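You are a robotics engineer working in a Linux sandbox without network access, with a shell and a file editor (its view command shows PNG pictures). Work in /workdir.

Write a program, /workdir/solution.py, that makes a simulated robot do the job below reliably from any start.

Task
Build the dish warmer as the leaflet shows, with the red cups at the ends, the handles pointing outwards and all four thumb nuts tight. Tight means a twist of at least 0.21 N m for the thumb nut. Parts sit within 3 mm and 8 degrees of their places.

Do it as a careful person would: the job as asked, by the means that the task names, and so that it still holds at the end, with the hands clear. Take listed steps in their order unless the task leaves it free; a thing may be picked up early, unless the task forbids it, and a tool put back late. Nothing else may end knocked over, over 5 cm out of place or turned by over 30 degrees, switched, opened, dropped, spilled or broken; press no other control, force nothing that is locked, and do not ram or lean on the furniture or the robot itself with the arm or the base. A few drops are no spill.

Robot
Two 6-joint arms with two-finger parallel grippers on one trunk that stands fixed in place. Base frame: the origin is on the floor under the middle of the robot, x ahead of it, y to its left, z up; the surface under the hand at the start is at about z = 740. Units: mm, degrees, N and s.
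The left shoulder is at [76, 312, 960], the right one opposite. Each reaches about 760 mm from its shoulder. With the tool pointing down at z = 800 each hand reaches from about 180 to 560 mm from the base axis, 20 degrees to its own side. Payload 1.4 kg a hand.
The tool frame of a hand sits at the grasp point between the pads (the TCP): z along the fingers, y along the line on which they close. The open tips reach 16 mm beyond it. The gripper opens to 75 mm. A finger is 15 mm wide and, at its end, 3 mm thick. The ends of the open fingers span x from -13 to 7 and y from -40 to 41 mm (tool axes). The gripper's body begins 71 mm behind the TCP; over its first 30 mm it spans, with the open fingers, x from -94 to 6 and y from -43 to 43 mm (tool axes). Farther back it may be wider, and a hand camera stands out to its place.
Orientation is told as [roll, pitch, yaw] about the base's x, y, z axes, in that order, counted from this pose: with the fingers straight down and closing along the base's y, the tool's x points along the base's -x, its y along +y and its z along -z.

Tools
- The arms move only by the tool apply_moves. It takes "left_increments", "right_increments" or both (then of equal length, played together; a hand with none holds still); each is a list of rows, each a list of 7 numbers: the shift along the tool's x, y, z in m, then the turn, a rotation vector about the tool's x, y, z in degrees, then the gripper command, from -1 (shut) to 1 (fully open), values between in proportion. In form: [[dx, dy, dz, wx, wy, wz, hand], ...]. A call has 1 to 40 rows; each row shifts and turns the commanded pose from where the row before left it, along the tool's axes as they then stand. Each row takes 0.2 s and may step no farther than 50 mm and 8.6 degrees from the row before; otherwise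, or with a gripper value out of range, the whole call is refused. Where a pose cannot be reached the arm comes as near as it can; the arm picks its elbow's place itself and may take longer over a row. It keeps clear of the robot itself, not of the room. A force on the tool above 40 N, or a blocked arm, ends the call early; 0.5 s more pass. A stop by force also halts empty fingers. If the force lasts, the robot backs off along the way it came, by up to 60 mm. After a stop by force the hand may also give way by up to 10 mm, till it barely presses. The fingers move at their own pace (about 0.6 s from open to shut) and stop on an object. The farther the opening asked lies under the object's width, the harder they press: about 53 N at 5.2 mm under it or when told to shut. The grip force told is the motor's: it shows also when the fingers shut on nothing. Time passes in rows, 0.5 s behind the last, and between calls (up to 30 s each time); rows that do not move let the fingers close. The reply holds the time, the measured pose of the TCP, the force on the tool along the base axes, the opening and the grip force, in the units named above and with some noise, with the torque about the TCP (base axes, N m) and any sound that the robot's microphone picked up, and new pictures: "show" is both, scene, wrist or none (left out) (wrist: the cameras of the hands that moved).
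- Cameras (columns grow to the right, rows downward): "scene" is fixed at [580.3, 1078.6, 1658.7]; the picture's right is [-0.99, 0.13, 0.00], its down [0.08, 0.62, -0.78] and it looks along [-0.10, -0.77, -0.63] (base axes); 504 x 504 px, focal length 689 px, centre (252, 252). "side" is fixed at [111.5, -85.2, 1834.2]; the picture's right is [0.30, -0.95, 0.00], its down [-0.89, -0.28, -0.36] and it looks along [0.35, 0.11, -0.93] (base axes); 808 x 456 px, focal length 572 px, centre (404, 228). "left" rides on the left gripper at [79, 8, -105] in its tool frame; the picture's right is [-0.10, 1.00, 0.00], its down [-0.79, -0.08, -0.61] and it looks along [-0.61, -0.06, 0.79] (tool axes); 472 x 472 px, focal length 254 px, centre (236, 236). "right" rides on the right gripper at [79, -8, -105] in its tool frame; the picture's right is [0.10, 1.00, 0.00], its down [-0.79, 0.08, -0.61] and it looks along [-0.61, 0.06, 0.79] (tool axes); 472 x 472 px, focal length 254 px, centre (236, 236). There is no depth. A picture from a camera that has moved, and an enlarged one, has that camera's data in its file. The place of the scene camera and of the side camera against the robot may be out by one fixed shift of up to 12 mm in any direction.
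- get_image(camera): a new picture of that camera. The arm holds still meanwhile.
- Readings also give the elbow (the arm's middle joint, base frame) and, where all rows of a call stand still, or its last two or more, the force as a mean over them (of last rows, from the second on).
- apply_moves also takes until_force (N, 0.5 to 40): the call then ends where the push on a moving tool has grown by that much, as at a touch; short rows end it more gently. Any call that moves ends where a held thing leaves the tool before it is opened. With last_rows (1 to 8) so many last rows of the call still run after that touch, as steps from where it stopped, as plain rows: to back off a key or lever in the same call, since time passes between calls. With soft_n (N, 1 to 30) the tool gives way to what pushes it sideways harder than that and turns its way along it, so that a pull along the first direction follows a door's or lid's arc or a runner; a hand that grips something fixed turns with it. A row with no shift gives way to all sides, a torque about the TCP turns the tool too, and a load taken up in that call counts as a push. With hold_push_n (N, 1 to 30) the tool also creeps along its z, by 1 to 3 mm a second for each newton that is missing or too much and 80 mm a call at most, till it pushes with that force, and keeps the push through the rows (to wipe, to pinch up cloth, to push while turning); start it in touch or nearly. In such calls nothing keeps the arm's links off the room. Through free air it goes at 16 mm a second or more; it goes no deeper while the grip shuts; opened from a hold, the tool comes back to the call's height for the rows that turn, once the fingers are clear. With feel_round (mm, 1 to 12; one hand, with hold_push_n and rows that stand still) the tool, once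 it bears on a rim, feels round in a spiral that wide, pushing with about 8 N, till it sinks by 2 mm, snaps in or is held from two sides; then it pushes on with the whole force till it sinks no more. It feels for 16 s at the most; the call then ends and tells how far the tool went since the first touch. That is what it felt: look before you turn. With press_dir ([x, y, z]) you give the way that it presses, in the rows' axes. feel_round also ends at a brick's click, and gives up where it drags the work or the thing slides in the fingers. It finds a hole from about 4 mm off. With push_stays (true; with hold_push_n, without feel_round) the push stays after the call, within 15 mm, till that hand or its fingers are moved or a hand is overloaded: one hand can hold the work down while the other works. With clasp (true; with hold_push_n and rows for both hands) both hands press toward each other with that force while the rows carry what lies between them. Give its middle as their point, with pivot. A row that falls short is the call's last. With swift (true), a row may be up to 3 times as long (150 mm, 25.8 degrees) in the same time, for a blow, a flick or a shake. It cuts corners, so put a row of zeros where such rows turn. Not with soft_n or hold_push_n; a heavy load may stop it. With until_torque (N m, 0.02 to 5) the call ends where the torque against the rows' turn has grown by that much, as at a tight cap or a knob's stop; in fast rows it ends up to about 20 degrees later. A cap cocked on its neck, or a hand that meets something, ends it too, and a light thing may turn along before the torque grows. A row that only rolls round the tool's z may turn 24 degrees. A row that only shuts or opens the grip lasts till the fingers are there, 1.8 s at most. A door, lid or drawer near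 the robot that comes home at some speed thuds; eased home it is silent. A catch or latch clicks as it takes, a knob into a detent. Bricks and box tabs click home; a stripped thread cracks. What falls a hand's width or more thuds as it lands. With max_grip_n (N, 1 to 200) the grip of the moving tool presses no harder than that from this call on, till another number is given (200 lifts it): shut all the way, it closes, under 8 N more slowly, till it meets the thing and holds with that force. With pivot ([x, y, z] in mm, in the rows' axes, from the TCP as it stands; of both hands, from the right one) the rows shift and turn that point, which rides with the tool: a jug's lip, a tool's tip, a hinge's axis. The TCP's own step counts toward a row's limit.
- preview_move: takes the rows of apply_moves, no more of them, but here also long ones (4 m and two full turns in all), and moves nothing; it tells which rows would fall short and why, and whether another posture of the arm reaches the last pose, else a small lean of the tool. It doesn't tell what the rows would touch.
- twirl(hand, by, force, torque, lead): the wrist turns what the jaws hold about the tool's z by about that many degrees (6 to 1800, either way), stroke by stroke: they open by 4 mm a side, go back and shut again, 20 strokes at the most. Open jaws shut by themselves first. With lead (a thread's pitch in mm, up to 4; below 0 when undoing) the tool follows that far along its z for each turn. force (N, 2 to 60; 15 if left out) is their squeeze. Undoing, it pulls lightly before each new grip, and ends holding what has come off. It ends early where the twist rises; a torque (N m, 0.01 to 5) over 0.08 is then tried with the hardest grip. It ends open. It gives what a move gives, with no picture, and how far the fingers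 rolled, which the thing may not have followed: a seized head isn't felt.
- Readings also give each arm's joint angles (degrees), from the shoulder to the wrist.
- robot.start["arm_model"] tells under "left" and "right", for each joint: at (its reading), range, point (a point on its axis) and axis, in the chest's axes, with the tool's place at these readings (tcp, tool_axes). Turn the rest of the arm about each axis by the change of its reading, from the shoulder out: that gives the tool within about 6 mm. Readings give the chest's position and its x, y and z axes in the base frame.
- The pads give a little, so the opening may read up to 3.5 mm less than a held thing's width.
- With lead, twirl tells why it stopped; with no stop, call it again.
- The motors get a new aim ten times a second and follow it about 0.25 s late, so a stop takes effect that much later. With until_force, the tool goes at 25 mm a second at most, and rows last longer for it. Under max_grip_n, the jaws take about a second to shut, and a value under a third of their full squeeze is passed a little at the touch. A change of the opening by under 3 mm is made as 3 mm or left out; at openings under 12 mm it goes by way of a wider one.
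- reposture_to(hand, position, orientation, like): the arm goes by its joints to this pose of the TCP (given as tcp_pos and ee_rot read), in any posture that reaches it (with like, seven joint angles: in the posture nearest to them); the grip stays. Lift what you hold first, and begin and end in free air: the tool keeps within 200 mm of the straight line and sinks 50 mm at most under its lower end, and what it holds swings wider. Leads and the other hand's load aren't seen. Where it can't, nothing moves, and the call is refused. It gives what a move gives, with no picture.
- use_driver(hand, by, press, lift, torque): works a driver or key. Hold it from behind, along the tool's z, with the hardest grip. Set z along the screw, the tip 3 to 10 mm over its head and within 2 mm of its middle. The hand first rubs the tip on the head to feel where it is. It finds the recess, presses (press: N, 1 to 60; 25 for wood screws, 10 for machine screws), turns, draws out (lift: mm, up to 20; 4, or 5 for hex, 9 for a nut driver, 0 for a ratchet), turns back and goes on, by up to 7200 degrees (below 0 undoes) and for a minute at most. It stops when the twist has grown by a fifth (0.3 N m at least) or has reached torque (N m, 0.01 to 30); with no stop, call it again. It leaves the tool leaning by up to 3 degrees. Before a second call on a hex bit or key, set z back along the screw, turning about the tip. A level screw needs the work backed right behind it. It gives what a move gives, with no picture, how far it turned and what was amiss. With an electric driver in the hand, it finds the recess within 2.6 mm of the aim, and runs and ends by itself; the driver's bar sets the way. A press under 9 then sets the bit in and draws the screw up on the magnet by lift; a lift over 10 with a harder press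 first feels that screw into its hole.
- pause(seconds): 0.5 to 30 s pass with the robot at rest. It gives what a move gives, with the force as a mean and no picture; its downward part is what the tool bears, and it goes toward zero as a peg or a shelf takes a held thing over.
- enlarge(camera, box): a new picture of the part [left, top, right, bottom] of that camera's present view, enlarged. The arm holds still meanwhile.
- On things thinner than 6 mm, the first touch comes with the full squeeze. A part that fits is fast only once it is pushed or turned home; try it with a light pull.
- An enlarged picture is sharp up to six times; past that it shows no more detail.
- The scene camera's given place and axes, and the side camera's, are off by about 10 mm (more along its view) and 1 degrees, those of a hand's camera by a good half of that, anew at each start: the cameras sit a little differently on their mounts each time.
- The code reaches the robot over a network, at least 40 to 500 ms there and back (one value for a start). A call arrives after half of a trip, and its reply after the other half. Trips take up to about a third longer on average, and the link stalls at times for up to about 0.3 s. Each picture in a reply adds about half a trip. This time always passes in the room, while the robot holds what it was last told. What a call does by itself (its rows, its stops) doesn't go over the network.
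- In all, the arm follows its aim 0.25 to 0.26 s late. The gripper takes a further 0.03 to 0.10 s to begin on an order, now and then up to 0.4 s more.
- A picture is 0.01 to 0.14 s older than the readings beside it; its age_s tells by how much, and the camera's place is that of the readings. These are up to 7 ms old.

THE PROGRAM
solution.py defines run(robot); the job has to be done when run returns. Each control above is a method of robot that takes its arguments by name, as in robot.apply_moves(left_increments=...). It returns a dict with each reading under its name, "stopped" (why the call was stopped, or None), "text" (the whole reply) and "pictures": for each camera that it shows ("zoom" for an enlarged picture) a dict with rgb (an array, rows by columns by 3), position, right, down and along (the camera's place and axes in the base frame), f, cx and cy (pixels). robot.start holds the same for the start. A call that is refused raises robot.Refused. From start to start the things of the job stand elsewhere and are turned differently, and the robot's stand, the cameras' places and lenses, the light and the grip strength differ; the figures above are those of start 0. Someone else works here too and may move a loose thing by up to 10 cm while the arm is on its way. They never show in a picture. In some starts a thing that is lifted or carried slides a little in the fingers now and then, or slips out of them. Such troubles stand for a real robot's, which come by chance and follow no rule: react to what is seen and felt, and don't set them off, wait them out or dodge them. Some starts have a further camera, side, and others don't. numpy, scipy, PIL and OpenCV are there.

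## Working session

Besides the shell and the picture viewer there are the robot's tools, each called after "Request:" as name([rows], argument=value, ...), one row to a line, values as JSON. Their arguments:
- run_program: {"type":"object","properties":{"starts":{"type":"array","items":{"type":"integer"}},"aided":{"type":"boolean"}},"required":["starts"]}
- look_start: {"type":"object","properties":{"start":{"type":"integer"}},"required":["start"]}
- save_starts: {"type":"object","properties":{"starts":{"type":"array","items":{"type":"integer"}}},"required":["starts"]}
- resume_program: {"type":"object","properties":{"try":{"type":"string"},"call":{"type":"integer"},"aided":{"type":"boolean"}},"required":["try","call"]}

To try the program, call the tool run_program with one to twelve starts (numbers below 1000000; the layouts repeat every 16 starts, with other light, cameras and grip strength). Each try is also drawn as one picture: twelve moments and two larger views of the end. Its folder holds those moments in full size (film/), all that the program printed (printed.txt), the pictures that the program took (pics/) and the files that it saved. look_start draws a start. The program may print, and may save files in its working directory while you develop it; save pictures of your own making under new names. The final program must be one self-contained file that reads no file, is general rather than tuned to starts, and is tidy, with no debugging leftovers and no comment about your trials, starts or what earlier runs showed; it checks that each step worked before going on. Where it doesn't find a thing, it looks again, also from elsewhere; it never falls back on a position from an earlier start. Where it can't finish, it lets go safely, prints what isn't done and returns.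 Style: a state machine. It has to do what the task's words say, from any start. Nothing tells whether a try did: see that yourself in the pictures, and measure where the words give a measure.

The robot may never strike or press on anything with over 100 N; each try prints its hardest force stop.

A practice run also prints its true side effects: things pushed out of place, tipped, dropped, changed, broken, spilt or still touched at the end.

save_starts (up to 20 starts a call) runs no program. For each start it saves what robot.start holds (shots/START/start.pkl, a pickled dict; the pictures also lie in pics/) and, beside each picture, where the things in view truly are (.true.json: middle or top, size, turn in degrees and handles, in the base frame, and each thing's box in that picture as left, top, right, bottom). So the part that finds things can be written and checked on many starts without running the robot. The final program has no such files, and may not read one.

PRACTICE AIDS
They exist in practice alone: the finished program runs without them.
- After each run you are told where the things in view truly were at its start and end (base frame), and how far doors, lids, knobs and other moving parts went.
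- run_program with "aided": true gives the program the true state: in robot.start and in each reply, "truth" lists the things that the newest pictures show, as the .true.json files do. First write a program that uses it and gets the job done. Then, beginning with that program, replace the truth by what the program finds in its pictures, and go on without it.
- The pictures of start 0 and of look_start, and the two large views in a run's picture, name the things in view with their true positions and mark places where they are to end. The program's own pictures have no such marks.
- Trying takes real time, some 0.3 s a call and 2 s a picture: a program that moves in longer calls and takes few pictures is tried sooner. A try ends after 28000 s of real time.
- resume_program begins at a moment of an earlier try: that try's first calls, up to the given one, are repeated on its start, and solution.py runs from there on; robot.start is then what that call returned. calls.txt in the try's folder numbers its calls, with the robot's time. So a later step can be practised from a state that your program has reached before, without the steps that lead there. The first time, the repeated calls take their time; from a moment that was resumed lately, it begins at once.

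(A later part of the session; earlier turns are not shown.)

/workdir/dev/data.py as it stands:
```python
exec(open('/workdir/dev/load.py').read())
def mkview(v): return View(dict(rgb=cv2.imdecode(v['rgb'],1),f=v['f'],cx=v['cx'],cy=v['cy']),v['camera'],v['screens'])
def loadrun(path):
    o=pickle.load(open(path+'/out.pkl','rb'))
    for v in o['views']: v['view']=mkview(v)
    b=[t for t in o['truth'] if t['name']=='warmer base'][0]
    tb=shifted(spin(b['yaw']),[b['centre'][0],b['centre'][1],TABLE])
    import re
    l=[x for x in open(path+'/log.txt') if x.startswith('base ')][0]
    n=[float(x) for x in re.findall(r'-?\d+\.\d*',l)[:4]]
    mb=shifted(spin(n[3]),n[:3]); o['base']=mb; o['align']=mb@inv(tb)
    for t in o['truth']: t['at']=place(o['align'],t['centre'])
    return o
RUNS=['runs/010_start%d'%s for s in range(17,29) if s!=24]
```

```bash
cd /workdir; for r in runs/040_*; do echo == $r; grep -nE "SETBACK|CRASH|!!" $r/log.txt | grep -v "torque\|sound" | cut -c1-130; done; grep -v " miss " runs/040_start119/log.txt | cut -c1-200 | head -90
```

```text
== runs/040_start109
523:SETBACK the pillar does not sit right
1321:    !! apply_moves stopped in row 13 (right hand): the held thing left the tool; the commanded pose is now the measured one |
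== runs/040_start110
1040:    !! apply_moves stopped in row 22 (left hand): the held thing left the tool; the commanded pose is now the measured one | 
== runs/040_start111
274:SETBACK the fingers have missed the tea light
== runs/040_start112
147:SETBACK the blue cup is not where it was
799:SETBACK the fingers do not get down round the grid
== runs/040_start117
515:SETBACK the fingers do not get down round the pillar
1120:    !! apply_moves stopped in row 14 (right hand): the held thing left the tool; the commanded pose is now the measured one |
== runs/040_start119
14:SETBACK the base was not found
29:SETBACK the base was not found
44:SETBACK the base was not found
59:SETBACK the base was not found
74:SETBACK the base was not found
89:SETBACK the base was not found
104:SETBACK the base was not found
119:SETBACK the base was not found
134:SETBACK the base was not found
== runs/040_start120
21:SETBACK an arm has not got where it was sent
1291:    !! apply_moves stopped in row 23 (right hand): the held thing left the tool; the commanded pose is now the measured one |
== runs/040_start121
108:SETBACK the fingers do not get down round the red cup
942:SETBACK the thumb nut does not go into its seat
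== runs/040_start122
172:SETBACK the blue cup is not where it was
875:    !! apply_moves stopped in row 9 (right hand): the held thing left the tool; the commanded pose is now the measured one | r
876:SETBACK the thumb nut has slipped out of the hand
1241:    !! apply_moves stopped in row 9 (right hand): the held thing left the tool; the commanded pose is now the measured one | 
1242:SETBACK the thumb nut has slipped out of the hand
1261:SETBACK the thumb nut is not where it was
1312:SETBACK the thumb nut is not on its rod
1355:SETBACK no thumb nut is in sight
1398:SETBACK no thumb nut is in sight
1441:SETBACK no thumb nut is in sight
1454:SETBACK the thumb nut cannot be reached
1496:SETBACK no thumb nut is in sight
1539:SETBACK no thumb nut is in sight
== runs/040_start124
225:SETBACK the red cup is not where it was
241:SETBACK the red cup is not where it was
427:SETBACK the fingers do not get down round the tea light
601:SETBACK the pillar does not sit right
656:SETBACK the pillar cannot be reached
1070:    !! apply_moves stopped in row 13 (left hand): the held thing left the tool; the commanded pose is now the measured one | 
1185:    !! apply_moves stopped in row 15 (left hand): the held thing left the tool; the commanded pose is now the measured one | 
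1296:    !! apply_moves stopped in row 15 (right hand): the held thing left the tool; the commanded pose is now the measured one |
== CALIBRATE call 0 t 0 cpu 0.33
fingers 0.92 [ 1.53 -1.44 -0.25]
fingers 0.96 [ 1.66 -1.36 -0.59]
fingers 0.96 [ 0.55 -9.16 -8.7 ]
fingers 0.95 [ 0.54 -9.16 -8.72]
find base [(np.float64(0.38), np.float64(0.92)), (np.float64(0.35), np.float64(0.96)), (np.float64(0.39), np.float64(0.89)), (np.float64(0.57), np.float64(0.83)), (np.float64(0.33), np.float64(0.85)),
find base [(np.float64(0.56), np.float64(0.74)), (np.float64(0.51), np.float64(0.73)), (np.float64(0.23), np.float64(0.73)), (np.float64(0.42), np.float64(0.83)), (np.float64(0.51), np.float64(0.74)),
find base [(np.float64(0.31), np.float64(0.61)), (np.float64(0.3), np.float64(0.77)), (np.float64(0.32), np.float64(0.55)), (np.float64(0.35), np.float64(0.58)), (np.float64(0.33), np.float64(0.72)), 
SETBACK the base was not found
== RECOVER call 18 t 27.90 cpu 4.08
== CALIBRATE call 20 t 31.40 cpu 4.09
fingers 0.89 [ 1.73 -1.43 -0.58]
fingers 0.96 [ 1.79 -1.35 -0.82]
fingers 0.95 [ 0.58 -9.18 -8.74]
fingers 0.93 [ 0.59 -9.14 -8.77]
find base [(np.float64(0.35), np.float64(0.93)), (np.float64(0.33), np.float64(0.95)), (np.float64(0.58), np.float64(0.83)), (np.float64(0.37), np.float64(0.9)), (np.float64(0.32), np.float64(0.85)), 
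find base [(np.float64(0.57), np.float64(0.73)), (np.float64(0.47), np.float64(0.74)), (np.float64(0.43), np.float64(0.85)), (np.float64(0.36), np.float64(0.82)), (np.float64(0.5), np.float64(0.73)), 
find base [(np.float64(0.3), np.float64(0.63)), (np.float64(0.34), np.float64(0.66)), (np.float64(0.31), np.float64(0.79)), (np.float64(0.29), np.float64(0.77)), (np.float64(0.32), np.float64(0.66)), 
SETBACK the base was not found
== RECOVER call 38 t 60.00 cpu 7.88
== CALIBRATE call 40 t 63.60 cpu 7.88
fingers 0.90 [ 1.39 -1.45 -0.04]
fingers 0.96 [ 1.7  -1.36 -0.65]
fingers 0.93 [ 0.67 -9.18 -8.88]
fingers 0.95 [ 0.74 -9.15 -8.98]
find base [(np.float64(0.37), np.float64(0.9)), (np.float64(0.38), np.float64(0.89)), (np.float64(0.34), np.float64(0.96)), (np.float64(0.41), np.float64(0.84)), (np.float64(0.34), np.float64(0.84)), 
find base [(np.float64(0.54), np.float64(0.74)), (np.float64(0.2), np.float64(0.73)), (np.float64(0.47), np.float64(0.75)), (np.float64(0.43), np.float64(0.84)), (np.float64(0.5), np.float64(0.73)), (
find base [(np.float64(0.3), np.float64(0.73)), (np.float64(0.27), np.float64(0.76)), (np.float64(0.32), np.float64(0.79)), (np.float64(0.33), np.float64(0.6)), (np.float64(0.34), np.float64(0.62)), (
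SETBACK the base was not found
== RECOVER call 58 t 91.70 cpu 12.30
== CALIBRATE call 60 t 95.80 cpu 12.31
fingers 0.89 [ 1.52 -1.47 -0.18]
fingers 0.95 [ 1.72 -1.35 -0.7 ]
fingers 0.94 [ 0.62 -9.18 -8.8 ]
fingers 0.95 [ 0.68 -9.16 -8.91]
find base [(np.float64(0.34), np.float64(0.97)), (np.float64(0.37), np.float64(0.89)), (np.float64(0.38), np.float64(0.89)), (np.float64(0.57), np.float64(0.82)), (np.float64(0.32), np.float64(0.85)),
find base [(np.float64(0.57), np.float64(0.73)), (np.float64(0.5), np.float64(0.73)), (np.float64(0.25), np.float64(0.73)), (np.float64(0.42), np.float64(0.82)), (np.float64(0.51), np.float64(0.74)), 
find base [(np.float64(0.3), np.float64(0.64)), (np.float64(0.3), np.float64(0.76)), (np.float64(0.33), np.float64(0.61)), (np.float64(0.29), np.float64(0.77)), (np.float64(0.32), np.float64(0.61)), (
SETBACK the base was not found
== RECOVER call 78 t 125.00 cpu 17.10
== CALIBRATE call 80 t 128.90 cpu 17.10
fingers 0.89 [ 1.64 -1.43 -0.45]
fingers 0.95 [ 2.05 -1.32 -1.27]
fingers 0.93 [ 0.54 -9.17 -8.67]
fingers 0.94 [ 0.57 -9.16 -8.71]
find base [(np.float64(0.34), np.float64(0.91)), (np.float64(0.38), np.float64(0.89)), (np.float64(0.4), np.float64(0.83)), (np.float64(0.57), np.float64(0.82)), (np.float64(0.32), np.float64(0.84)), 
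find base [(np.float64(0.56), np.float64(0.73)), (np.float64(0.23), np.float64(0.73)), (np.float64(0.45), np.float64(0.74)), (np.float64(0.45), np.float64(0.83)), (np.float64(0.51), np.float64(0.73)),
find base [(np.float64(0.32), np.float64(0.58)), (np.float64(0.31), np.float64(0.65)), (np.float64(0.32), np.float64(0.9)), (np.float64(0.37), np.float64(0.63)), (np.float64(0.32), np.float64(0.57)), 
SETBACK the base was not found
== RECOVER call 98 t 157.90 cpu 21.72
== CALIBRATE call 100 t 161.60 cpu 21.72
fingers 0.91 [ 1.44 -1.45 -0.06]
fingers 0.94 [ 1.77 -1.34 -0.79]
fingers 0.93 [ 0.54 -9.19 -8.69]
fingers 0.95 [ 0.55 -9.15 -8.72]
find base [(np.float64(0.37), np.float64(0.92)), (np.float64(0.57), np.float64(0.83)), (np.float64(0.37), np.float64(0.9)), (np.float64(0.33), np.float64(0.96)), (np.float64(0.34), np.float64(0.85)), 
find base [(np.float64(0.56), np.float64(0.73)), (np.float64(0.45), np.float64(0.84)), (np.float64(0.45), np.float64(0.75)), (np.float64(0.44), np.float64(0.83)), (np.float64(0.51), np.float64(0.74)),
find base [(np.float64(0.3), np.float64(0.78)), (np.float64(0.39), np.float64(0.57)), (np.float64(0.3), np.float64(0.69)), (np.float64(0.31), np.float64(0.54)), (np.float64(0.31), np.float64(0.83)), (
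SETBACK the base was not found
== RECOVER call 118 t 189.40 cpu 25.24
== CALIBRATE call 120 t 192.90 cpu 25.25
fingers 0.91 [ 1.37 -1.44  0.01]
fingers 0.95 [ 1.63 -1.37 -0.54]
fingers 0.92 [ 0.38 -9.19 -8.43]
fingers 0.94 [ 0.53 -9.16 -8.66]
find base [(np.float64(0.38), np.float64(0.92)), (np.float64(0.38), np.float64(0.89)), (np.float64(0.35), np.float64(0.94)), (np.float64(0.57), np.float64(0.82)), (np.float64(0.31), np.float64(0.84)),
find base [(np.float64(0.56), np.float64(0.74)), (np.float64(0.5), np.float64(0.75)), (np.float64(0.44), np.float64(0.85)), (np.float64(0.44), np.float64(0.84)), (np.float64(0.5), np.float64(0.74)), (
find base [(np.float64(0.31), np.float64(0.62)), (np.float64(0.28), np.float64(0.76)), (np.float64(0.31), np.float64(0.54)), (np.float64(0.29), np.float64(0.75)), (np.float64(0.32), np.float64(0.72)),
SETBACK the base was not found
== RECOVER call 138 t 220.40 cpu 28.88
== CALIBRATE call 140 t 224.00 cpu 28.88
fingers 0.91 [ 1.41 -1.46 -0.05]
fingers 0.95 [ 1.65 -1.37 -0.57]
fingers 0.95 [ 0.68 -9.17 -8.89]
fingers 0.95 [ 0.74 -9.14 -9.  ]
find base [(np.float64(0.37), np.float64(0.94)), (np.float64(0.38), np.float64(0.91)), (np.float64(0.57), np.float64(0.85)), (np.float64(0.35), np.float64(0.85)), (np.float64(0.33), np.float64(0.87)),
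find base [(np.float64(0.55), np.float64(0.74)), (np.float64(0.51), np.float64(0.74)), (np.float64(0.44), np.float64(0.84)), (np.float64(0.44), np.float64(0.83)), (np.float64(0.5), np.float64(0.74)), 
find base [(np.float64(0.28), np.float64(0.76)), (np.float64(0.31), np.float64(0.76)), (np.float64(0.29), np.float64(0.6)), (np.float64(0.4), np.float64(0.59)), (np.float64(0.29), np.float64(0.79)), (
SETBACK the base was not found
== RECOVER call 158 t 252.80 cpu 33.05
== CALIBRATE call 160 t 256.50 cpu 33.05
fingers 0.89 [ 1.72 -1.44 -0.58]
fingers 0.94 [ 1.78 -1.35 -0.81]
fingers 0.93 [ 0.48 -9.17 -8.59]
fingers 0.94 [ 0.7  -9.16 -8.93]
find base [(np.float64(0.37), np.float64(0.94)), (np.float64(0.35), np.float64(0.85)), (np.float64(0.58), np.float64(0.84)), (np.float64(0.38), np.float64(0.91)), (np.float64(0.32), np.float64(0.85)),
find base [(np.float64(0.58), np.float64(0.73)), (np.float64(0.53), np.float64(0.73)), (np.float64(0.42), np.float64(0.85)), (np.float64(0.45), np.float64(0.83)), (np.float64(0.52), np.float64(0.73)),
find base [(np.float64(0.31), np.float64(0.78)), (np.float64(0.31), np.float64(0.8)), (np.float64(0.41), np.float64(0.59)), (np.float64(0.4), np.float64(0.57)), (np.float64(0.3), np.float64(0.8)), (np
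SETBACK the base was not found
== GIVE_UP call 178 t 285.20 cpu 37.44
```

```bash
cd /workdir; ls; ls runs 2>/dev/null | tail -20; wc -l dev/src/*.py; cat dev/show.py
```

```text
__pycache__
dev
pics
runs
shots
solution.py
start0
038_start87
038_start88
038_start89
038_start92
039_start100
039_start102
039_start107
039_start97
039_start98
039_start99
040_start109
040_start110
040_start111
040_start112
040_start117
040_start119
040_start120
040_start121
040_start122
040_start124
   104 dev/src/10_math.py
   177 dev/src/20_shape.py
   123 dev/src/25_parts.py
    37 dev/src/27_hand.py
   215 dev/src/30_view.py
   123 dev/src/33_kinds.py
   179 dev/src/35_find.py
   291 dev/src/40_arm.py
    56 dev/src/45_calib.py
    56 dev/src/50_move.py
   296 dev/src/60_plan.py
   742 dev/src/70_job.py
  2399 total
"""show.py RUN n n n [scale] : overlays of logged shots"""
exec(open('/workdir/dev/data.py').read())
import sys,glob
def shots(run):
    f=open(glob.glob('/workdir/runs/%s*/shots.pkl'%run)[0],'rb'); out=[]
    try:
        while True: out.append(pickle.load(f))
    except EOFError: return out
KINDS={k.name:k for k in [BASE]+PARTS}
if __name__=='__main__' and len(sys.argv)>2:
    S=shots(sys.argv[1]); ims=[]; ns=[int(a) for a in sys.argv[2:] if '.' not in a]; sc=[float(a) for a in sys.argv[2:] if '.' in a] or [1.]
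    for n in ns:
        s=S[n]; V=mkview(s); ims.append(overlay(V,[(KINDS[s['kind']].shape,s['frame'])] if s['kind'] else [],screens=s['more']))
    montage(ims,min(len(ims),3 if sc[0]>.8 else 4),labels=ns,scale=sc[0])
```

```bash
cd /workdir; cat dev/src/70_job.py
```

```text
# ---------------------------------------------------------------- the job

class State(Enum):
    CALIBRATE = auto()
    SURVEY = auto()
    SEARCH = auto()
    CHOOSE = auto()
    SHIFT = auto()
    PICK = auto()
    LIFT_GRID = auto()
    SET_DOWN = auto()
    FIT = auto()
    TIGHTEN = auto()
    CHECK = auto()
    RECOVER = auto()
    GIVE_UP = auto()
    DONE = auto()


# Poses of the left hand as x, y, height, yaw and forward tilt; the right hand mirrors them.
PARK = (260, 430, 250, 10, 0)
LOOKOUTS = [(340, 170, 290, -40, 12), (300, 120, 280, -75, 0), (380, 280, 280, 0, 15)]
SURVEYS = [(400, 240, 270, 8, 24), (390, 440, 250, -12, 16), (300, 330, 270, 0, -3),
           (440, 150, 230, 35, 20), (440, 500, 220, -40, 20), (290, 130, 260, -25, 0),
           (270, 450, 250, 15, -10), (480, 330, 200, 0, 20)]
TILES = ((0, 0, 256, 256), (216, 0, 472, 256))

LEVELS = (0.0, PLATE, 35.0, 80.0)    # heights at which a thing may have come to rest
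PATIENCE = 8                         # setbacks that are borne for one part
ELBOW_ROOM = 20.0                    # what the base wants round it where it is worked on
SURE = 0.63                          # the merit from which a find is believed

PECKS = [(9, 0), (12, 2.5), (14, 3), (16, 3.5), (12, 4.5), (18, 3), (20, 4), (14, 5), (20, 4)]

DROOP = shifted(spin(8.5, Y), 1.6 * Z)    # how a handle hangs on its rods till a nut presses it down

STROKES = 24     # more than a nut needs
TIGHT = 0.48     # N m as the wrist reads it, with its own friction

ROUGH = spread(5, 3, 3, 3)         # between what was seen from afar and what is seen close by
MOVED = spread(25, 5, 8, 25)
NUDGED = spread(3, 0.5, 0.2, 1.5)
PUSHED = spread(14, 1, 0.3, 5)
CREEP = spread(0.4, 0.4, 0.15, 0.15)
SLIP = spread(0.15, 0.15, 0.5, 0.5)
SLID = spread(4, 4, 8, 8)


def over(arm, x, y, height, yaw, tilt):
    return pose([x, y * arm.side, TABLE + height], rot(yaw * arm.side * Z) @ rot(-tilt * Y) @ DOWN)


def levelled(thing):
    """The pose of a thing with a slight lean, which only the errors of sight give it, taken out."""
    axis = thing.frame[:3, 2]
    for wanted in (Z, -Z, unit(axis * [1, 1, 0])):
        if angle(axis, wanted) < (6 if thing.kind.round else 2.5):
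            return pose(thing.frame[:3, 3], rot(swing(axis, wanted)) @ thing.frame[:3, :3])
    return thing.frame


class Job:
    def __init__(self, robot):
        self.rig = Rig(robot)
        self.arms = list(self.rig.arms.values())
        self.base, self.loose = None, []
        self.todo, self.filled = seats(), []
        self.bases = {}    # the base as each hand's camera sees it from where it is
        self.plan = None
        self.fitter = None  # the arm that has let go of the last part
        self.lost = None   # a thing that has to be looked for, where it was last known to be
        self.origin = None  # where the thing in both hands was taken from
        self.setbacks = self.relays = 0    # how often the next part has failed, and been set down
        self.onward = State.CALIBRATE      # where to go on after a setback
        self.troubles = Setback, robot.Refused, ArithmeticError, ValueError, cv2.error

    # ---- what stands where

    def seated(self, base=None):
        return [Thing(seat.kind, (base or self.base).frame @ seat.frame) for seat in self.filled]

    def dressed(self):
        """The base and the parts that sit snugly on it, as one kind of thing."""
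        riders, nuts = [], [seat.frame[0, 3] for seat in self.filled if seat.kind is NUT]
        for seat in self.filled:
            droops = seat.kind is HANDLE and not any(x * seat.frame[0, 3] > 0 for x in nuts)
            if seat.kind is not LIGHT:
                riders.append(Thing(seat.kind, seat.frame @ DROOP if droops else seat.frame))
        return replace(BASE, shape=BASE.shape.carrying(riders))

    def solids(self, without=None):
        things = [thing for thing in [self.base, *self.loose] if thing and thing is not without]
        riders = self.seated() if without is not self.base else []
        return np.concatenate([solids_of(things + riders), WALLS])

    def screens(self, without=None):
        return solids_of(thing for thing in [self.base, *self.seated(), *self.loose]
                         if thing is not without and thing.kind not in BOARDS)

    def over_base(self, thing, margin=15):
        return (abs(place(inv(self.base.frame), thing.frame[:3, 3])[:2]) - (165, 65) < margin).all()

    def settle(self, thing):
        """Sets a thing that was seen a little over or under its support down on it."""
        thing.frame = levelled(thing)
        boards = solids_of(other for other in self.loose if other.kind in BOARDS and other is not thing)
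        flat = min(angle(thing.frame[:3, 2], Z) % 90, -angle(thing.frame[:3, 2], Z) % 90) < 0.1
        middle = np.r_[thing.skin.mean(0)[:2], TABLE + 4][None]
        floor = TABLE + (8 if flat and clearance(middle, 0, boards, 1, -np.inf)[0] < 0 else 0)
        height = thing.skin[:, 2].min() - floor
        if -12 < height < 5:
            thing.frame = shifted(thing.frame, -height * Z)

    # ---- going places

    def go(self, arm, joints):
        self.rig.follow({arm: free_path(arm, joints, self.solids())})

    def park(self, arm):
        joints = arm.joints_for(over(arm, *PARK))
        if abs(joints - arm.joints).max() > 8:
            self.go(arm, joints)

    def travel(self, arm, tool):
        for other in self.arms:
            if other is not arm:
                self.park(other)
        self.go(arm, arm.joints_for(tool))

    # ---- calibration

    def calibrate(self):
        calibration = Calibration(self.arms)
        for arm in self.arms:
            self.rig.anchor(arm)
            self.go(arm, arm.joints_for(over(arm, *PARK)))
            for opening in (49, 30):
                self.rig.jaws({arm: opening})
                view = self.rig.look(arm, box=(116, 170, 356, 410))
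                view.camera, view.screens = arm.given_mount, NOTHING
                fitted = best_fit(view, finger_outline(arm.opening), np.eye(4), spread(7, 7, 0.6, 0.6), searches=4)
                log('fingers', fitted.support, fitted.frame[:3, 3])  #dev
                if fitted.support > 0.6:
                    calibration.add_fingers(arm, fitted)
            arm.jaws = 0
        calibration.solve()
        for arm in self.arms:
            self.find_base(arm, calibration)
            postures = viewpoints(arm, self.base.frame[:3, 3], (260, 400), (45, 85), 170)
            for joints in varied(postures, 7, [arm.joints]):
                self.go(arm, joints)
                self.sight_base(arm, self.rig.look(arm, self.base.skin, 10), calibration)
            if len(calibration.sightings[arm]) < 5:
                raise Setback("the base could not be made out")
        log('base', self.base.frame[:3, 3], heading(self.base.frame), 'rms', float(np.sqrt(np.mean(calibration.residuals(np.concatenate([arm.errors for arm in self.arms] + calibration.places)) ** 2))), *[arm.errors for arm in self.arms])  #dev
        self.onward = State.SURVEY
        return State.SURVEY

    def find_base(self, arm, calibration):
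        for lookout in LOOKOUTS:
            self.travel(arm, over(arm, *lookout))
            view = self.rig.look(arm)
            guesses = scan(view, BASE)[:4]
            guesses += [guess @ pose((0, 24, 0)) @ spin(180) for guess in guesses[:2]]
            fits = [best_fit(view, BASE.shape, guess, spread(10, 12, 3, 3)) for guess in guesses]
            fitted = max(fits, key=lambda fitted: fitted.merit, default=None)
            log('find base', [(round(f.support, 2), round(f.seen, 2)) for f in fits], fitted and shot(view, BASE, fitted.frame))  #dev
            if fitted and fitted.support > 0.6 and fitted.seen > 0.5:
                if not calibration.places:
                    calibration.add_place(fitted.frame)
                calibration.add_sighting(arm, view, fitted)
                self.base = Thing(BASE, calibration.solve(), SLACK)
                return
        raise Setback("the base was not found")

    def sight_base(self, arm, view, calibration):
        for size in (1, 2, 3):
            doubt = about(view.eye, self.base.frame, spread(5, 5, 1.2, 1.2) * size ** 2)
            fitted = best_fit(view, BASE.shape, self.base.frame, doubt, searches=3)
            log('  sight', size, 'sup %.2f seen %.2f' % (fitted.support, fitted.seen), gap(self.base.frame, fitted.frame))  #dev
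            if fitted.support > 0.62:
                calibration.add_sighting(arm, view, fitted)
                self.base.frame = calibration.solve()
                return

    # ---- finding the parts

    def missing(self, kind):
        """How many things of a kind are neither seated nor surely known to lie somewhere."""
        return kind.count - sum(seat.kind is kind for seat in self.filled) - sum(
            thing.kind is kind and thing.merit > SURE for thing in self.loose)

    def survey(self):
        views = []
        for round_, lookouts in enumerate((SURVEYS[:3], SURVEYS[3:6], SURVEYS[6:])):
            for arm in self.arms[::1 if round_ % 2 else -1]:
                arm.jaws = 0
                for lookout in lookouts:
                    self.travel(arm, over(arm, *lookout))
                    views += [self.rig.look(arm, box=box) for box in TILES]
                    shot(views[-2], tag='survey'); shot(views[-1], tag='survey')  #dev
            kinds = [kind for kind in PARTS + BOARDS if self.missing(kind)]
            self.loose = [thing for thing in self.loose if thing.kind not in kinds or thing.merit > SURE]
            self.loose += identify(views, kinds, [self.base, *self.seated(), *self.loose])
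            log('  round', [kind.name for kind in PARTS + BOARDS if self.missing(kind)])  #dev
            if not any(self.missing(kind) for kind in PARTS):
                break
        for thing in sorted(self.loose, key=lambda thing: thing.kind not in BOARDS):
            self.settle(thing)
            log('  found', thing.kind.name, thing.merit, thing.frame[:3, 3].round(), 'tilt %.0f head %.0f' % (angle(thing.frame[:3, 2], Z), heading(thing.frame)))  #dev
        self.onward = State.CHOOSE
        return State.CHOOSE

    def search(self):
        """Looks for a lost thing round the place where it was last known to be."""
        lost = self.lost
        self.lose(lost)
        self.lost = None
        if lost is self.base:
            riders = [thing for thing in self.loose if self.over_base(thing, 0)]
            found = self.look_for(replace(lost, kind=self.dressed()), LEVELS[:1],
                                  [thing for thing in self.loose if thing not in riders])
            if found:
                self.base = replace(found, kind=BASE)
                for thing in riders:
                    thing.move(found.frame @ inv(lost.frame))
        else:
            found = self.look_for(lost, LEVELS if self.over_base(lost, 100) else LEVELS[:1],
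                                  [self.base, *self.seated(), *self.loose])
            self.loose += [found] if found else []
        return State.CHOOSE if found else State.SURVEY

    def look_for(self, lost, levels, known):
        """The lost thing as up to four views from different sides show it, or None."""
        spot, size, views = np.r_[lost.frame[:2, 3], TABLE + 15], np.ptp(lost.kind.shape.skin) / 2, []
        arm = self.arms[0 if spot[1] > 0 else 1]
        arm.jaws = 0
        postures = viewpoints(arm, spot, (240 + size / 2, 400), (42, 85), 150)
        for joints in varied(postures, 4, [arm.joints]):
            self.travel(arm, arm.tool_at(joints))
            views.append(self.rig.look(arm, spot[None], 120 + size))
            shot(views[-1], tag='search')  #dev
            found = self.likely(views, lost, known) or identify(views, [lost.kind], known, levels)
            log('  searched', lost.kind.name, [(round(t.merit, 2), t.frame[:3, 3].round(), round(angle(t.frame[:3, 2], Z))) for t in found])  #dev
            if len(views) > 1 and found and found[0].merit > SURE - 0.03 * (len(views) - 2):
                self.settle(found[0])
                return found[0]
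        return None

    def likely(self, views, lost, known):
        """The lost thing, as a list of one, if the views show it where it was or over the next seat."""
        seat, guesses = self.todo[0], [Thing(lost.kind, lost.frame, ROUGH)]
        if lost.kind is seat.kind:
            guesses += [Thing(seat.kind, shifted(self.base.frame @ seat.frame, height * Z), spread(2, 4, 3, 1))
                        for height in (seat.thread, *seat.ledges)]
        for guess in guesses:
            guess.weigh(views, solids_of(thing for thing in known if thing.kind not in BOARDS))
        log('  likely', [(round(t.merit, 2), t.frame[:3, 3].round()) for t in guesses])  #dev
        twins = [thing for thing in known if thing.kind is lost.kind]
        return compatible([guess for guess in guesses if guess.merit > SURE
                           and not any(guess.overlaps(twin) for twin in twins)], known)[:1]

    # ---- what to do next

    def choose(self):
        if not self.todo:
            for arm in self.arms:
                self.park(arm)
            return State.DONE
        if len(self.filled) >= DEV.get('stop', 99): return State.DONE  #dev
        if self.lost:
            return State.SEARCH
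        for arm in self.holders():
            self.plan = plan_down(arm, self.solids())
            return State.SET_DOWN
        x, y = self.base.frame[:2, 3]
        if not (310 < x < 390 and abs(y) < 60 and abs(abs(heading(self.base.frame)) - 90) < 15):
            return State.SHIFT
        seat = self.todo[0]
        things = [thing for thing in self.loose if thing.kind is seat.kind]
        if not things:
            self.lost = Thing(seat.kind, self.base.frame @ seat.frame)
            raise Setback(f"no {seat.kind.name} is in sight")
        for thing in things:
            if seat.holds(thing, self.base):
                return State.TIGHTEN if seat.thread else self.next_seat(thing)
        if seat.kind is GRID:
            return State.LIFT_GRID
        things = [thing for thing in things if self.over_base(thing)] or things
        base, detour = replace(self.base, kind=self.dressed()), 0.15 * (1 + self.relays)
        return self.start(plan_part(self.arms, things, seat, base, self.solids, detour))

    def start(self, plan):
        log('  plan', plan.thing.kind.name, plan.arm.hand, plan.risk, 'direct' if plan.rest is None else 'relay', plan.thing.frame[:3, 3].round(), 'lean %.0f/%.0f' % (angle(plan.pick[:3, 2], -Z), angle(plan.put[:3, 2], -Z)), 'put', plan.put[:3, 3].round())  #dev
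        if not np.isfinite(plan.risk):
            self.lose(plan.thing)
            raise Setback(f"the {plan.thing.kind.name} cannot be reached")
        self.plan = plan
        return State.PICK

    def next_seat(self, part):
        self.loose.remove(part)
        self.filled.append(self.todo.pop(0))
< truncated lines 306-447 >
...BOW_ROOM - rooms, 0).sum(1) / 20 + [cost for _, cost in goals]).argmin()
        if rooms[best].min(initial=np.inf) < ELBOW_ROOM - 5:
            part = parts[rooms[best].argmin()]
            taken = hull(corners((260, -210, TABLE), (430, 210, TABLE + PLATE)))
            return self.start(plan_aside(self.arms, part, self.solids(part), taken[None]))
        self.haul(self.base, goals)
        return State.CHOOSE

    def lift_grid(self):
        seat, grid = self.todo[0], next(thing for thing in self.loose if thing.kind is GRID)
        goal = GRID.nearest(self.base.frame @ seat.frame, grid.frame)
        hover = shifted(goal, (seat.entry + 25) * Z)
        route = between(shifted(grid.frame, 30 * Z), hover, 6)
        route[1:, 2, 3] = np.minimum(route[0, 2, 3] + 45 * np.arange(1, 6), hover[2, 3])
        risk, grasps = plan_hold(self.arms, grid, np.concatenate([route, goal[None]]), self.solids(grid))
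        log('  grid risk', risk)  #dev
        if risk > 2 * TOO_RISKY:
            self.haul(grid, [(shifted(spin(90), [x, y, TABLE + 6]), abs(x - 520) / 400 + abs(y) / 300)
                             for x in range(470, 581, 10) for y in range(-200, 201, 10)])
            return State.CHOOSE
        self.take(grid, {arm: grid.frame @ grasp for arm, grasp in grasps.items()}, GRID.sites[0].width)
        motions = route @ inv(grid.frame)
        self.rig.glide({arm: motions @ arm.tool for arm in self.arms}, 20, free=False)
        return State.FIT

    # ---- fitting a part into its seat

    def see_base(self, arm, view, drift=CREEP):
        base = self.bases[arm]
        others = [thing for thing in self.seated(base) if thing.kind is LIGHT]
        others += [thing for thing in [*self.loose, arm.load] if thing and thing.kind not in BOARDS]
        if not (base.track(view, solids_of(others), drift, NUDGED, least=0.52)
                or base.track(self.rig.look(arm), solids_of(others), drift, PUSHED)):
            self.lost = self.base
            raise Setback("the base is not where it was")

    def aim(self, arm, spot=ORIGIN):
        """The tool's pose that holds the part this far from its seat, in the base's axes."""
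        seat = self.todo[0]
        goal = self.bases[arm].frame @ shifted(seat.frame, spot)
        return seat.kind.nearest(goal, arm.load.frame) @ inv(arm.load.frame) @ arm.tool

    def offset(self, arm):
        """From its seat to the underside of the part where the hand holds it, in the base's axes."""
        middle = arm.tool if arm.load.kind is GRID else arm.load.frame
        point = np.r_[middle[:2, 3], arm.load.skin[:, 2].min()]
        return (point - place(self.aim(arm) @ inv(arm.tool), point)) @ self.bases[arm].frame[:3, :3]

    def lowest(self, arm):
        """How close over its seat the hand can take the part without touching anything itself."""
        base, heights = self.bases[arm], np.arange(self.todo[0].entry + 4, -1, -1)
        room = hand_clearance(shifted(self.aim(arm), np.outer(heights, Z)), arm.opening,
                              solids_of([base] + self.seated(base)), 1)
        return heights[np.minimum.accumulate(room) > -0.5].min(initial=heights[0] + 1)

    def measure(self, arm, margin=None):
        """Finds both the held part and the base in one picture."""
        spots = np.array([arm.tool[:3, 3], np.r_[arm.tool[:2, 3], TABLE]])
        view = self.rig.look(arm, spots, margin or (38 if arm.load.kind.round else 75))
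        self.see_load(arm, view)
        self.see_base(arm, view)
        log('    offset', self.offset(arm), 'tilt', float(angle(arm.load.frame[:3, 2], self.bases[arm].frame[:3, 2])))  #dev

    def lower(self, spots, trims, pace, free=False):
        """Takes the part through these places, which are given from its seat."""
        self.rig.glide({arm: [self.aim(arm, spot + trim) for spot in spots]
                        for arm, trim in trims.items()}, pace, free)

    def peck(self, trims, ledge, depth, stir):
        """Sets the part onto a ledge, presses on, and stirs it round and across by so many mm."""
        stirs = place(spin(np.r_[every(45), every(160, 1440)]), (stir, 0, ledge - depth)) if stir else []
        self.lower([(ledge + 4) * Z, (ledge + 1) * Z, (ledge - depth) * Z, *stirs, (ledge - depth) * Z], trims, 3)
        for arm in trims:
            self.measure(arm)

    def trim(self, arm, trim, ledge):
        """A better trim for a part that is stuck: the touch tells its true height, and so its distance."""
        offset = self.offset(arm)
        sight = unit(arm.tool[:3, :3] @ (12 * Z - arm.mount[:3, 3])) @ self.bases[arm].frame[:3, :3]
        error = np.clip(offset[2], ledge - 2, ledge) - offset[2]
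        if np.linalg.norm(offset[:2]) < 8:
            offset += 0.7 * sight * np.clip(error / min(sight[2], -0.4), -6, 6)
        log('    stuck', ledge, offset, 'trim', trim)  #dev
        return np.clip(trim - 0.7 * offset * [1, 1, 0], -5, 5)

    def get_past(self, ledge, past, pecks, trims):
        """Pecks at a ledge again and again, ever more firmly; says if the part has got down past it."""
        for depth, stir in pecks:
            self.peck(trims, ledge, depth, stir)
            offsets = {arm: self.offset(arm) for arm in trims}
            stuck = [arm for arm, (x, y, z) in offsets.items() if z > past or np.hypot(x, y) > 5]
            if not stuck:
                return True
            trims.update({arm: self.trim(arm, trims[arm], ledge) for arm in stuck})
        return False

    def fit_part(self):
        seat, arms = self.todo[0], self.holders()
        if len(arms) == 1:
            self.travel(arms[0], shifted(self.plan.put, (seat.entry - seat.drop + 25) * Z))
        for arm in arms:
            self.bases[arm] = Thing(self.dressed(), self.base.frame, spread(3, 2, 0.6, 0.8))
            self.measure(arm, 200)
        lowest = max(seat.drop, *(self.lowest(arm) for arm in arms))
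        log('    lowest', lowest)  #dev
        if lowest > max(seat.entry / 2, min(seat.entry + 2, 10), seat.drop):
            raise Setback(f"the {seat.kind.name} lies badly in the hand")
        trims = dict.fromkeys(arms, ORIGIN)
        for height in (7, 5, 5):
            self.lower([(seat.entry + height) * Z], trims, 8, free=True)
            for arm in arms:
                self.measure(arm)
            if max(np.linalg.norm(self.offset(arm)[:2]) for arm in arms) < 2.5:
                break
        if not self.get_past(seat.entry, max(seat.entry - 4, (seat.entry + lowest) / 2), PECKS, trims):
            raise Setback(f"the {seat.kind.name} does not go into its seat")
        past = all(self.get_past(ledge, max(ledge - 7, lowest + 2), PECKS[1:], trims)
                   for ledge in seat.ledges[1:] if ledge > lowest + 4)
        if past and min(self.offset(arm)[2] for arm in arms) > lowest + 2:
            self.lower([lowest * Z], trims, 9)
            log('    down', *[self.offset(arm) for arm in arms])  #dev
        self.fitter = arms[0]
        self.let_go(max(seat.entry, 20) + 20)
        return State.CHECK

    def check(self):
        seat, arm = self.todo[0], self.fitter
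        base = self.bases[arm]
        part = Thing(seat.kind, shifted(base.frame @ seat.frame, seat.thread * Z), spread(2, 3, 4, 1))
        view = self.rig.look(arm, part.skin, 35)
        self.loose.append(part)
        self.see_base(arm, view, CREEP * 4)
        self.base.frame = levelled(base)
        self.settle(self.base)
        part.frame = shifted(base.frame @ seat.frame, seat.thread * Z)
        found = part.track(view, solids_of([base] + self.seated(base)), CREEP, SLID)
        part.move(self.base.frame @ inv(base.frame))
        log('  checked', seat.kind.name, found, gap(seat.kind.nearest(self.base.frame @ seat.frame, part.frame), part.frame))  #dev
        if not (found and seat.holds(part, self.base)):
            self.lose(part)
            raise Setback(f"the {seat.kind.name} does not sit right")
        return State.CHOOSE

    # ---- tightening a nut

    def stroke(self, arm, nut, most, pace, **options):
        """Turns the hand on about a nut, pressing lightly."""
        arc = arc_over(arm, nut, press=3)
        arc = arc[arc[:, 5] > arm.joints[5] + 1][:most]
        if len(arc):
            self.rig.follow({arm: arc[::-pace][::-1]}, free=False, swift=pace > 7, **options)

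    def wind_back(self, arm, nut):
        """Brings the open fingers round the nut, with the wrist wound back."""
        arc = arc_over(arm, nut.frame[:3, 3])
        self.rig.jaws({arm: 46}, relax=True)
        self.rig.follow({arm: arc[:np.searchsorted(arc[:, 5], arm.joints[5]) + 1:20][::-1]}, swift=True)
        self.see_nut(arm, nut)
        tool = arm.tool_at(arc_over(arm, nut.frame[:3, 3])[0])
        if not (close(arm.tool, tool, 3, 5) or self.rig.home_in({arm: tool})):
            raise Setback("the fingers do not get round the thumb nut")

    def see_nut(self, arm, nut):
        view = self.rig.look(arm, nut.skin, 25)
        if not nut.track(view, NOTHING, spread(0.7, 1.5, 0.5, 0.1), spread(4, 3, 2, 0.1)):
            self.lose(nut)
            raise Setback("the thumb nut is not on its rod")

    def grip_nut(self, arm, squeeze):
        self.rig.jaws({arm: 0}, squeeze=squeeze)
        if abs(arm.opening - NUT.sites[0].width) > 3.5:
            raise Setback("the fingers have missed the thumb nut")

    def spin_on(self, arm, nut):
        """One quick stroke, with a grip that slips before it strains anything; says if the nut resists."""
        self.grip_nut(arm, 40)
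        try:
            self.stroke(arm, nut.frame[:3, 3], 360, 12, until_torque=0.32)
        except Stopped:
            self.rig.jaws({arm: 46}, relax=True)
            self.rig.anchor(arm)
            return True
        return arm.twist > TIGHT / 2

    def wrench(self, arm, nut):
        """Twists a nut by steps too short to overstrain it; says whether it has got tight."""
        self.grip_nut(arm, 200)
        for step in [3] * 5 + [4] * 6:
            before = arm.joints[5]  #dev
            self.stroke(arm, nut.frame[:3, 3], step, step)
            log('    wrench moved %.1f' % (arm.joints[5] - before), 'twist', arm.twist, 'w', arm.opening, self.rig.last[arm.hand + '_grip_force'])  #dev
            if arm.twist > TIGHT:
                return True
        return False

    def tighten(self):
        seat = self.todo[0]
        nut = next(thing for thing in self.loose if thing.kind is NUT and seat.holds(thing, self.base))
        arm, level = self.arms[0 if nut.frame[1, 3] > 0 else 1], place(self.base.frame, seat.frame[:3, 3])[2]
        arm.jaws = 46
        self.travel(arm, shifted(arm.tool_at(arc_over(arm, nut.frame[:3, 3])[0]), 30 * Z))
        nut.doubt = ROUGH
        self.see_nut(arm, nut)
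        self.rig.glide({arm: [arm.tool_at(arc_over(arm, nut.frame[:3, 3])[0])]}, 8)
        resists, heights = False, [np.inf] * 2
        for _ in range(STROKES):
            self.wind_back(arm, nut)
            heights.append(nut.frame[2, 3] - level)
            log('    nut height', heights[-1], 'in tool', place(inv(arm.tool), nut.frame[:3, 3]))  #dev
            down = heights[-1] < 2.5 and (resists or heights[-3] - heights[-1] < 0.5)
            if down and self.wrench(arm, nut):
                self.rig.jaws({arm: 46}, relax=True)
                self.rig.glide({arm: [shifted(arm.tool, 40 * Z)]})
                return self.next_seat(nut)
            resists = self.spin_on(arm, nut)
            log('    stroked', arm.joints[5], arm.twist, arm.opening, resists)  #dev
        raise Setback("the thumb nut does not get tight")

    # ---- when something goes wrong

    def put_back(self):
        """Puts the grid down where it came from, or the base where it is."""
        thing = self.holders()[0].load
        goal = self.origin
        if thing.kind is BASE:
            goal = shifted(spin(heading(thing.frame)), np.r_[thing.frame[:2, 3], TABLE])
        route = between(thing.frame, goal, 6)
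        route[:, 2, 3] = TABLE + ROD_TOP + 25 if self.over_base(thing) else thing.frame[2, 3]
        route[-1, 2, 3] = min(route[-1, 2, 3], TABLE + 60)
        self.carry(np.concatenate([route if thing.kind is GRID else route[:0], shifted(goal[None], -3 * Z)]))
        self.let_go(60)
        self.lost = self.base if thing.kind is BASE else Thing(GRID, goal)

    def free(self, arm):
        """Takes a hand up and away from whatever it touches."""
        if arm.load:
            self.lift(arm, free=False)
        elif arm.tool[2, 3] < TABLE + 150:
            self.rig.jaws({arm: max(arm.jaws, min(arm.opening + LOOSE, 75))}, relax=True)
            self.rig.glide({arm: [shifted(arm.tool, 25 * Z), shifted(backed_off(arm.tool), 15 * Z)]}, free=False)
        self.rig.anchor(arm)

    def recover(self):
        for arm in self.arms:
            if self.plan and self.plan.arm is arm:
                arm.mishaps += [self.plan.pick, self.plan.put]
            if arm.load and arm.opening < 4:
                self.lost = self.base if arm.load.kind is BASE else arm.load
                arm.load, arm.burden = None, 0.0
        self.plan = None
        if any(arm.load.kind.weight for arm in self.holders()):
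            self.put_back()
        for arm in self.arms:
            self.free(arm)
        return self.onward

    def give_up(self):
        """Sets down what the hands hold and takes them out of the way, as far as that works."""
        with suppress(*self.troubles):
            self.recover()
        for arm in self.arms:
            with suppress(*self.troubles):
                if arm.load:
                    self.plan = plan_down(arm, self.solids())
                    self.set_down()
            with suppress(*self.troubles):
                if arm.load:
                    self.let_go(45)
                self.park(arm)
        return State.DONE


def run(robot):
    job, state = Job(robot), State.CALIBRATE  #final
    job, state = resumed(robot)  #dev
    steps = {
        State.CALIBRATE: job.calibrate, State.SURVEY: job.survey, State.SEARCH: job.search,
        State.CHOOSE: job.choose,
        State.SHIFT: job.shift, State.PICK: job.pick, State.LIFT_GRID: job.lift_grid,
        State.SET_DOWN: job.set_down, State.FIT: job.fit_part, State.TIGHTEN: job.tighten,
        State.CHECK: job.check, State.RECOVER: job.recover, State.GIVE_UP: job.give_up,
    }
    while state is not State.DONE:
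        checkpoint(job, state)  #dev
        try:
            state = steps[state]()
        except job.troubles as setback:
            log('SETBACK', setback)  #dev
            job.setbacks += 1
            state = State.RECOVER if job.setbacks <= PATIENCE else State.GIVE_UP
        except Exception:  #dev
            import traceback; log('CRASH', traceback.format_exc()); return  #dev
    if job.todo:
        print("Not done:", ", ".join(seat.kind.name for seat in job.todo))
    else:
        print("The dish warmer is built, and its four nuts are tight.")
```

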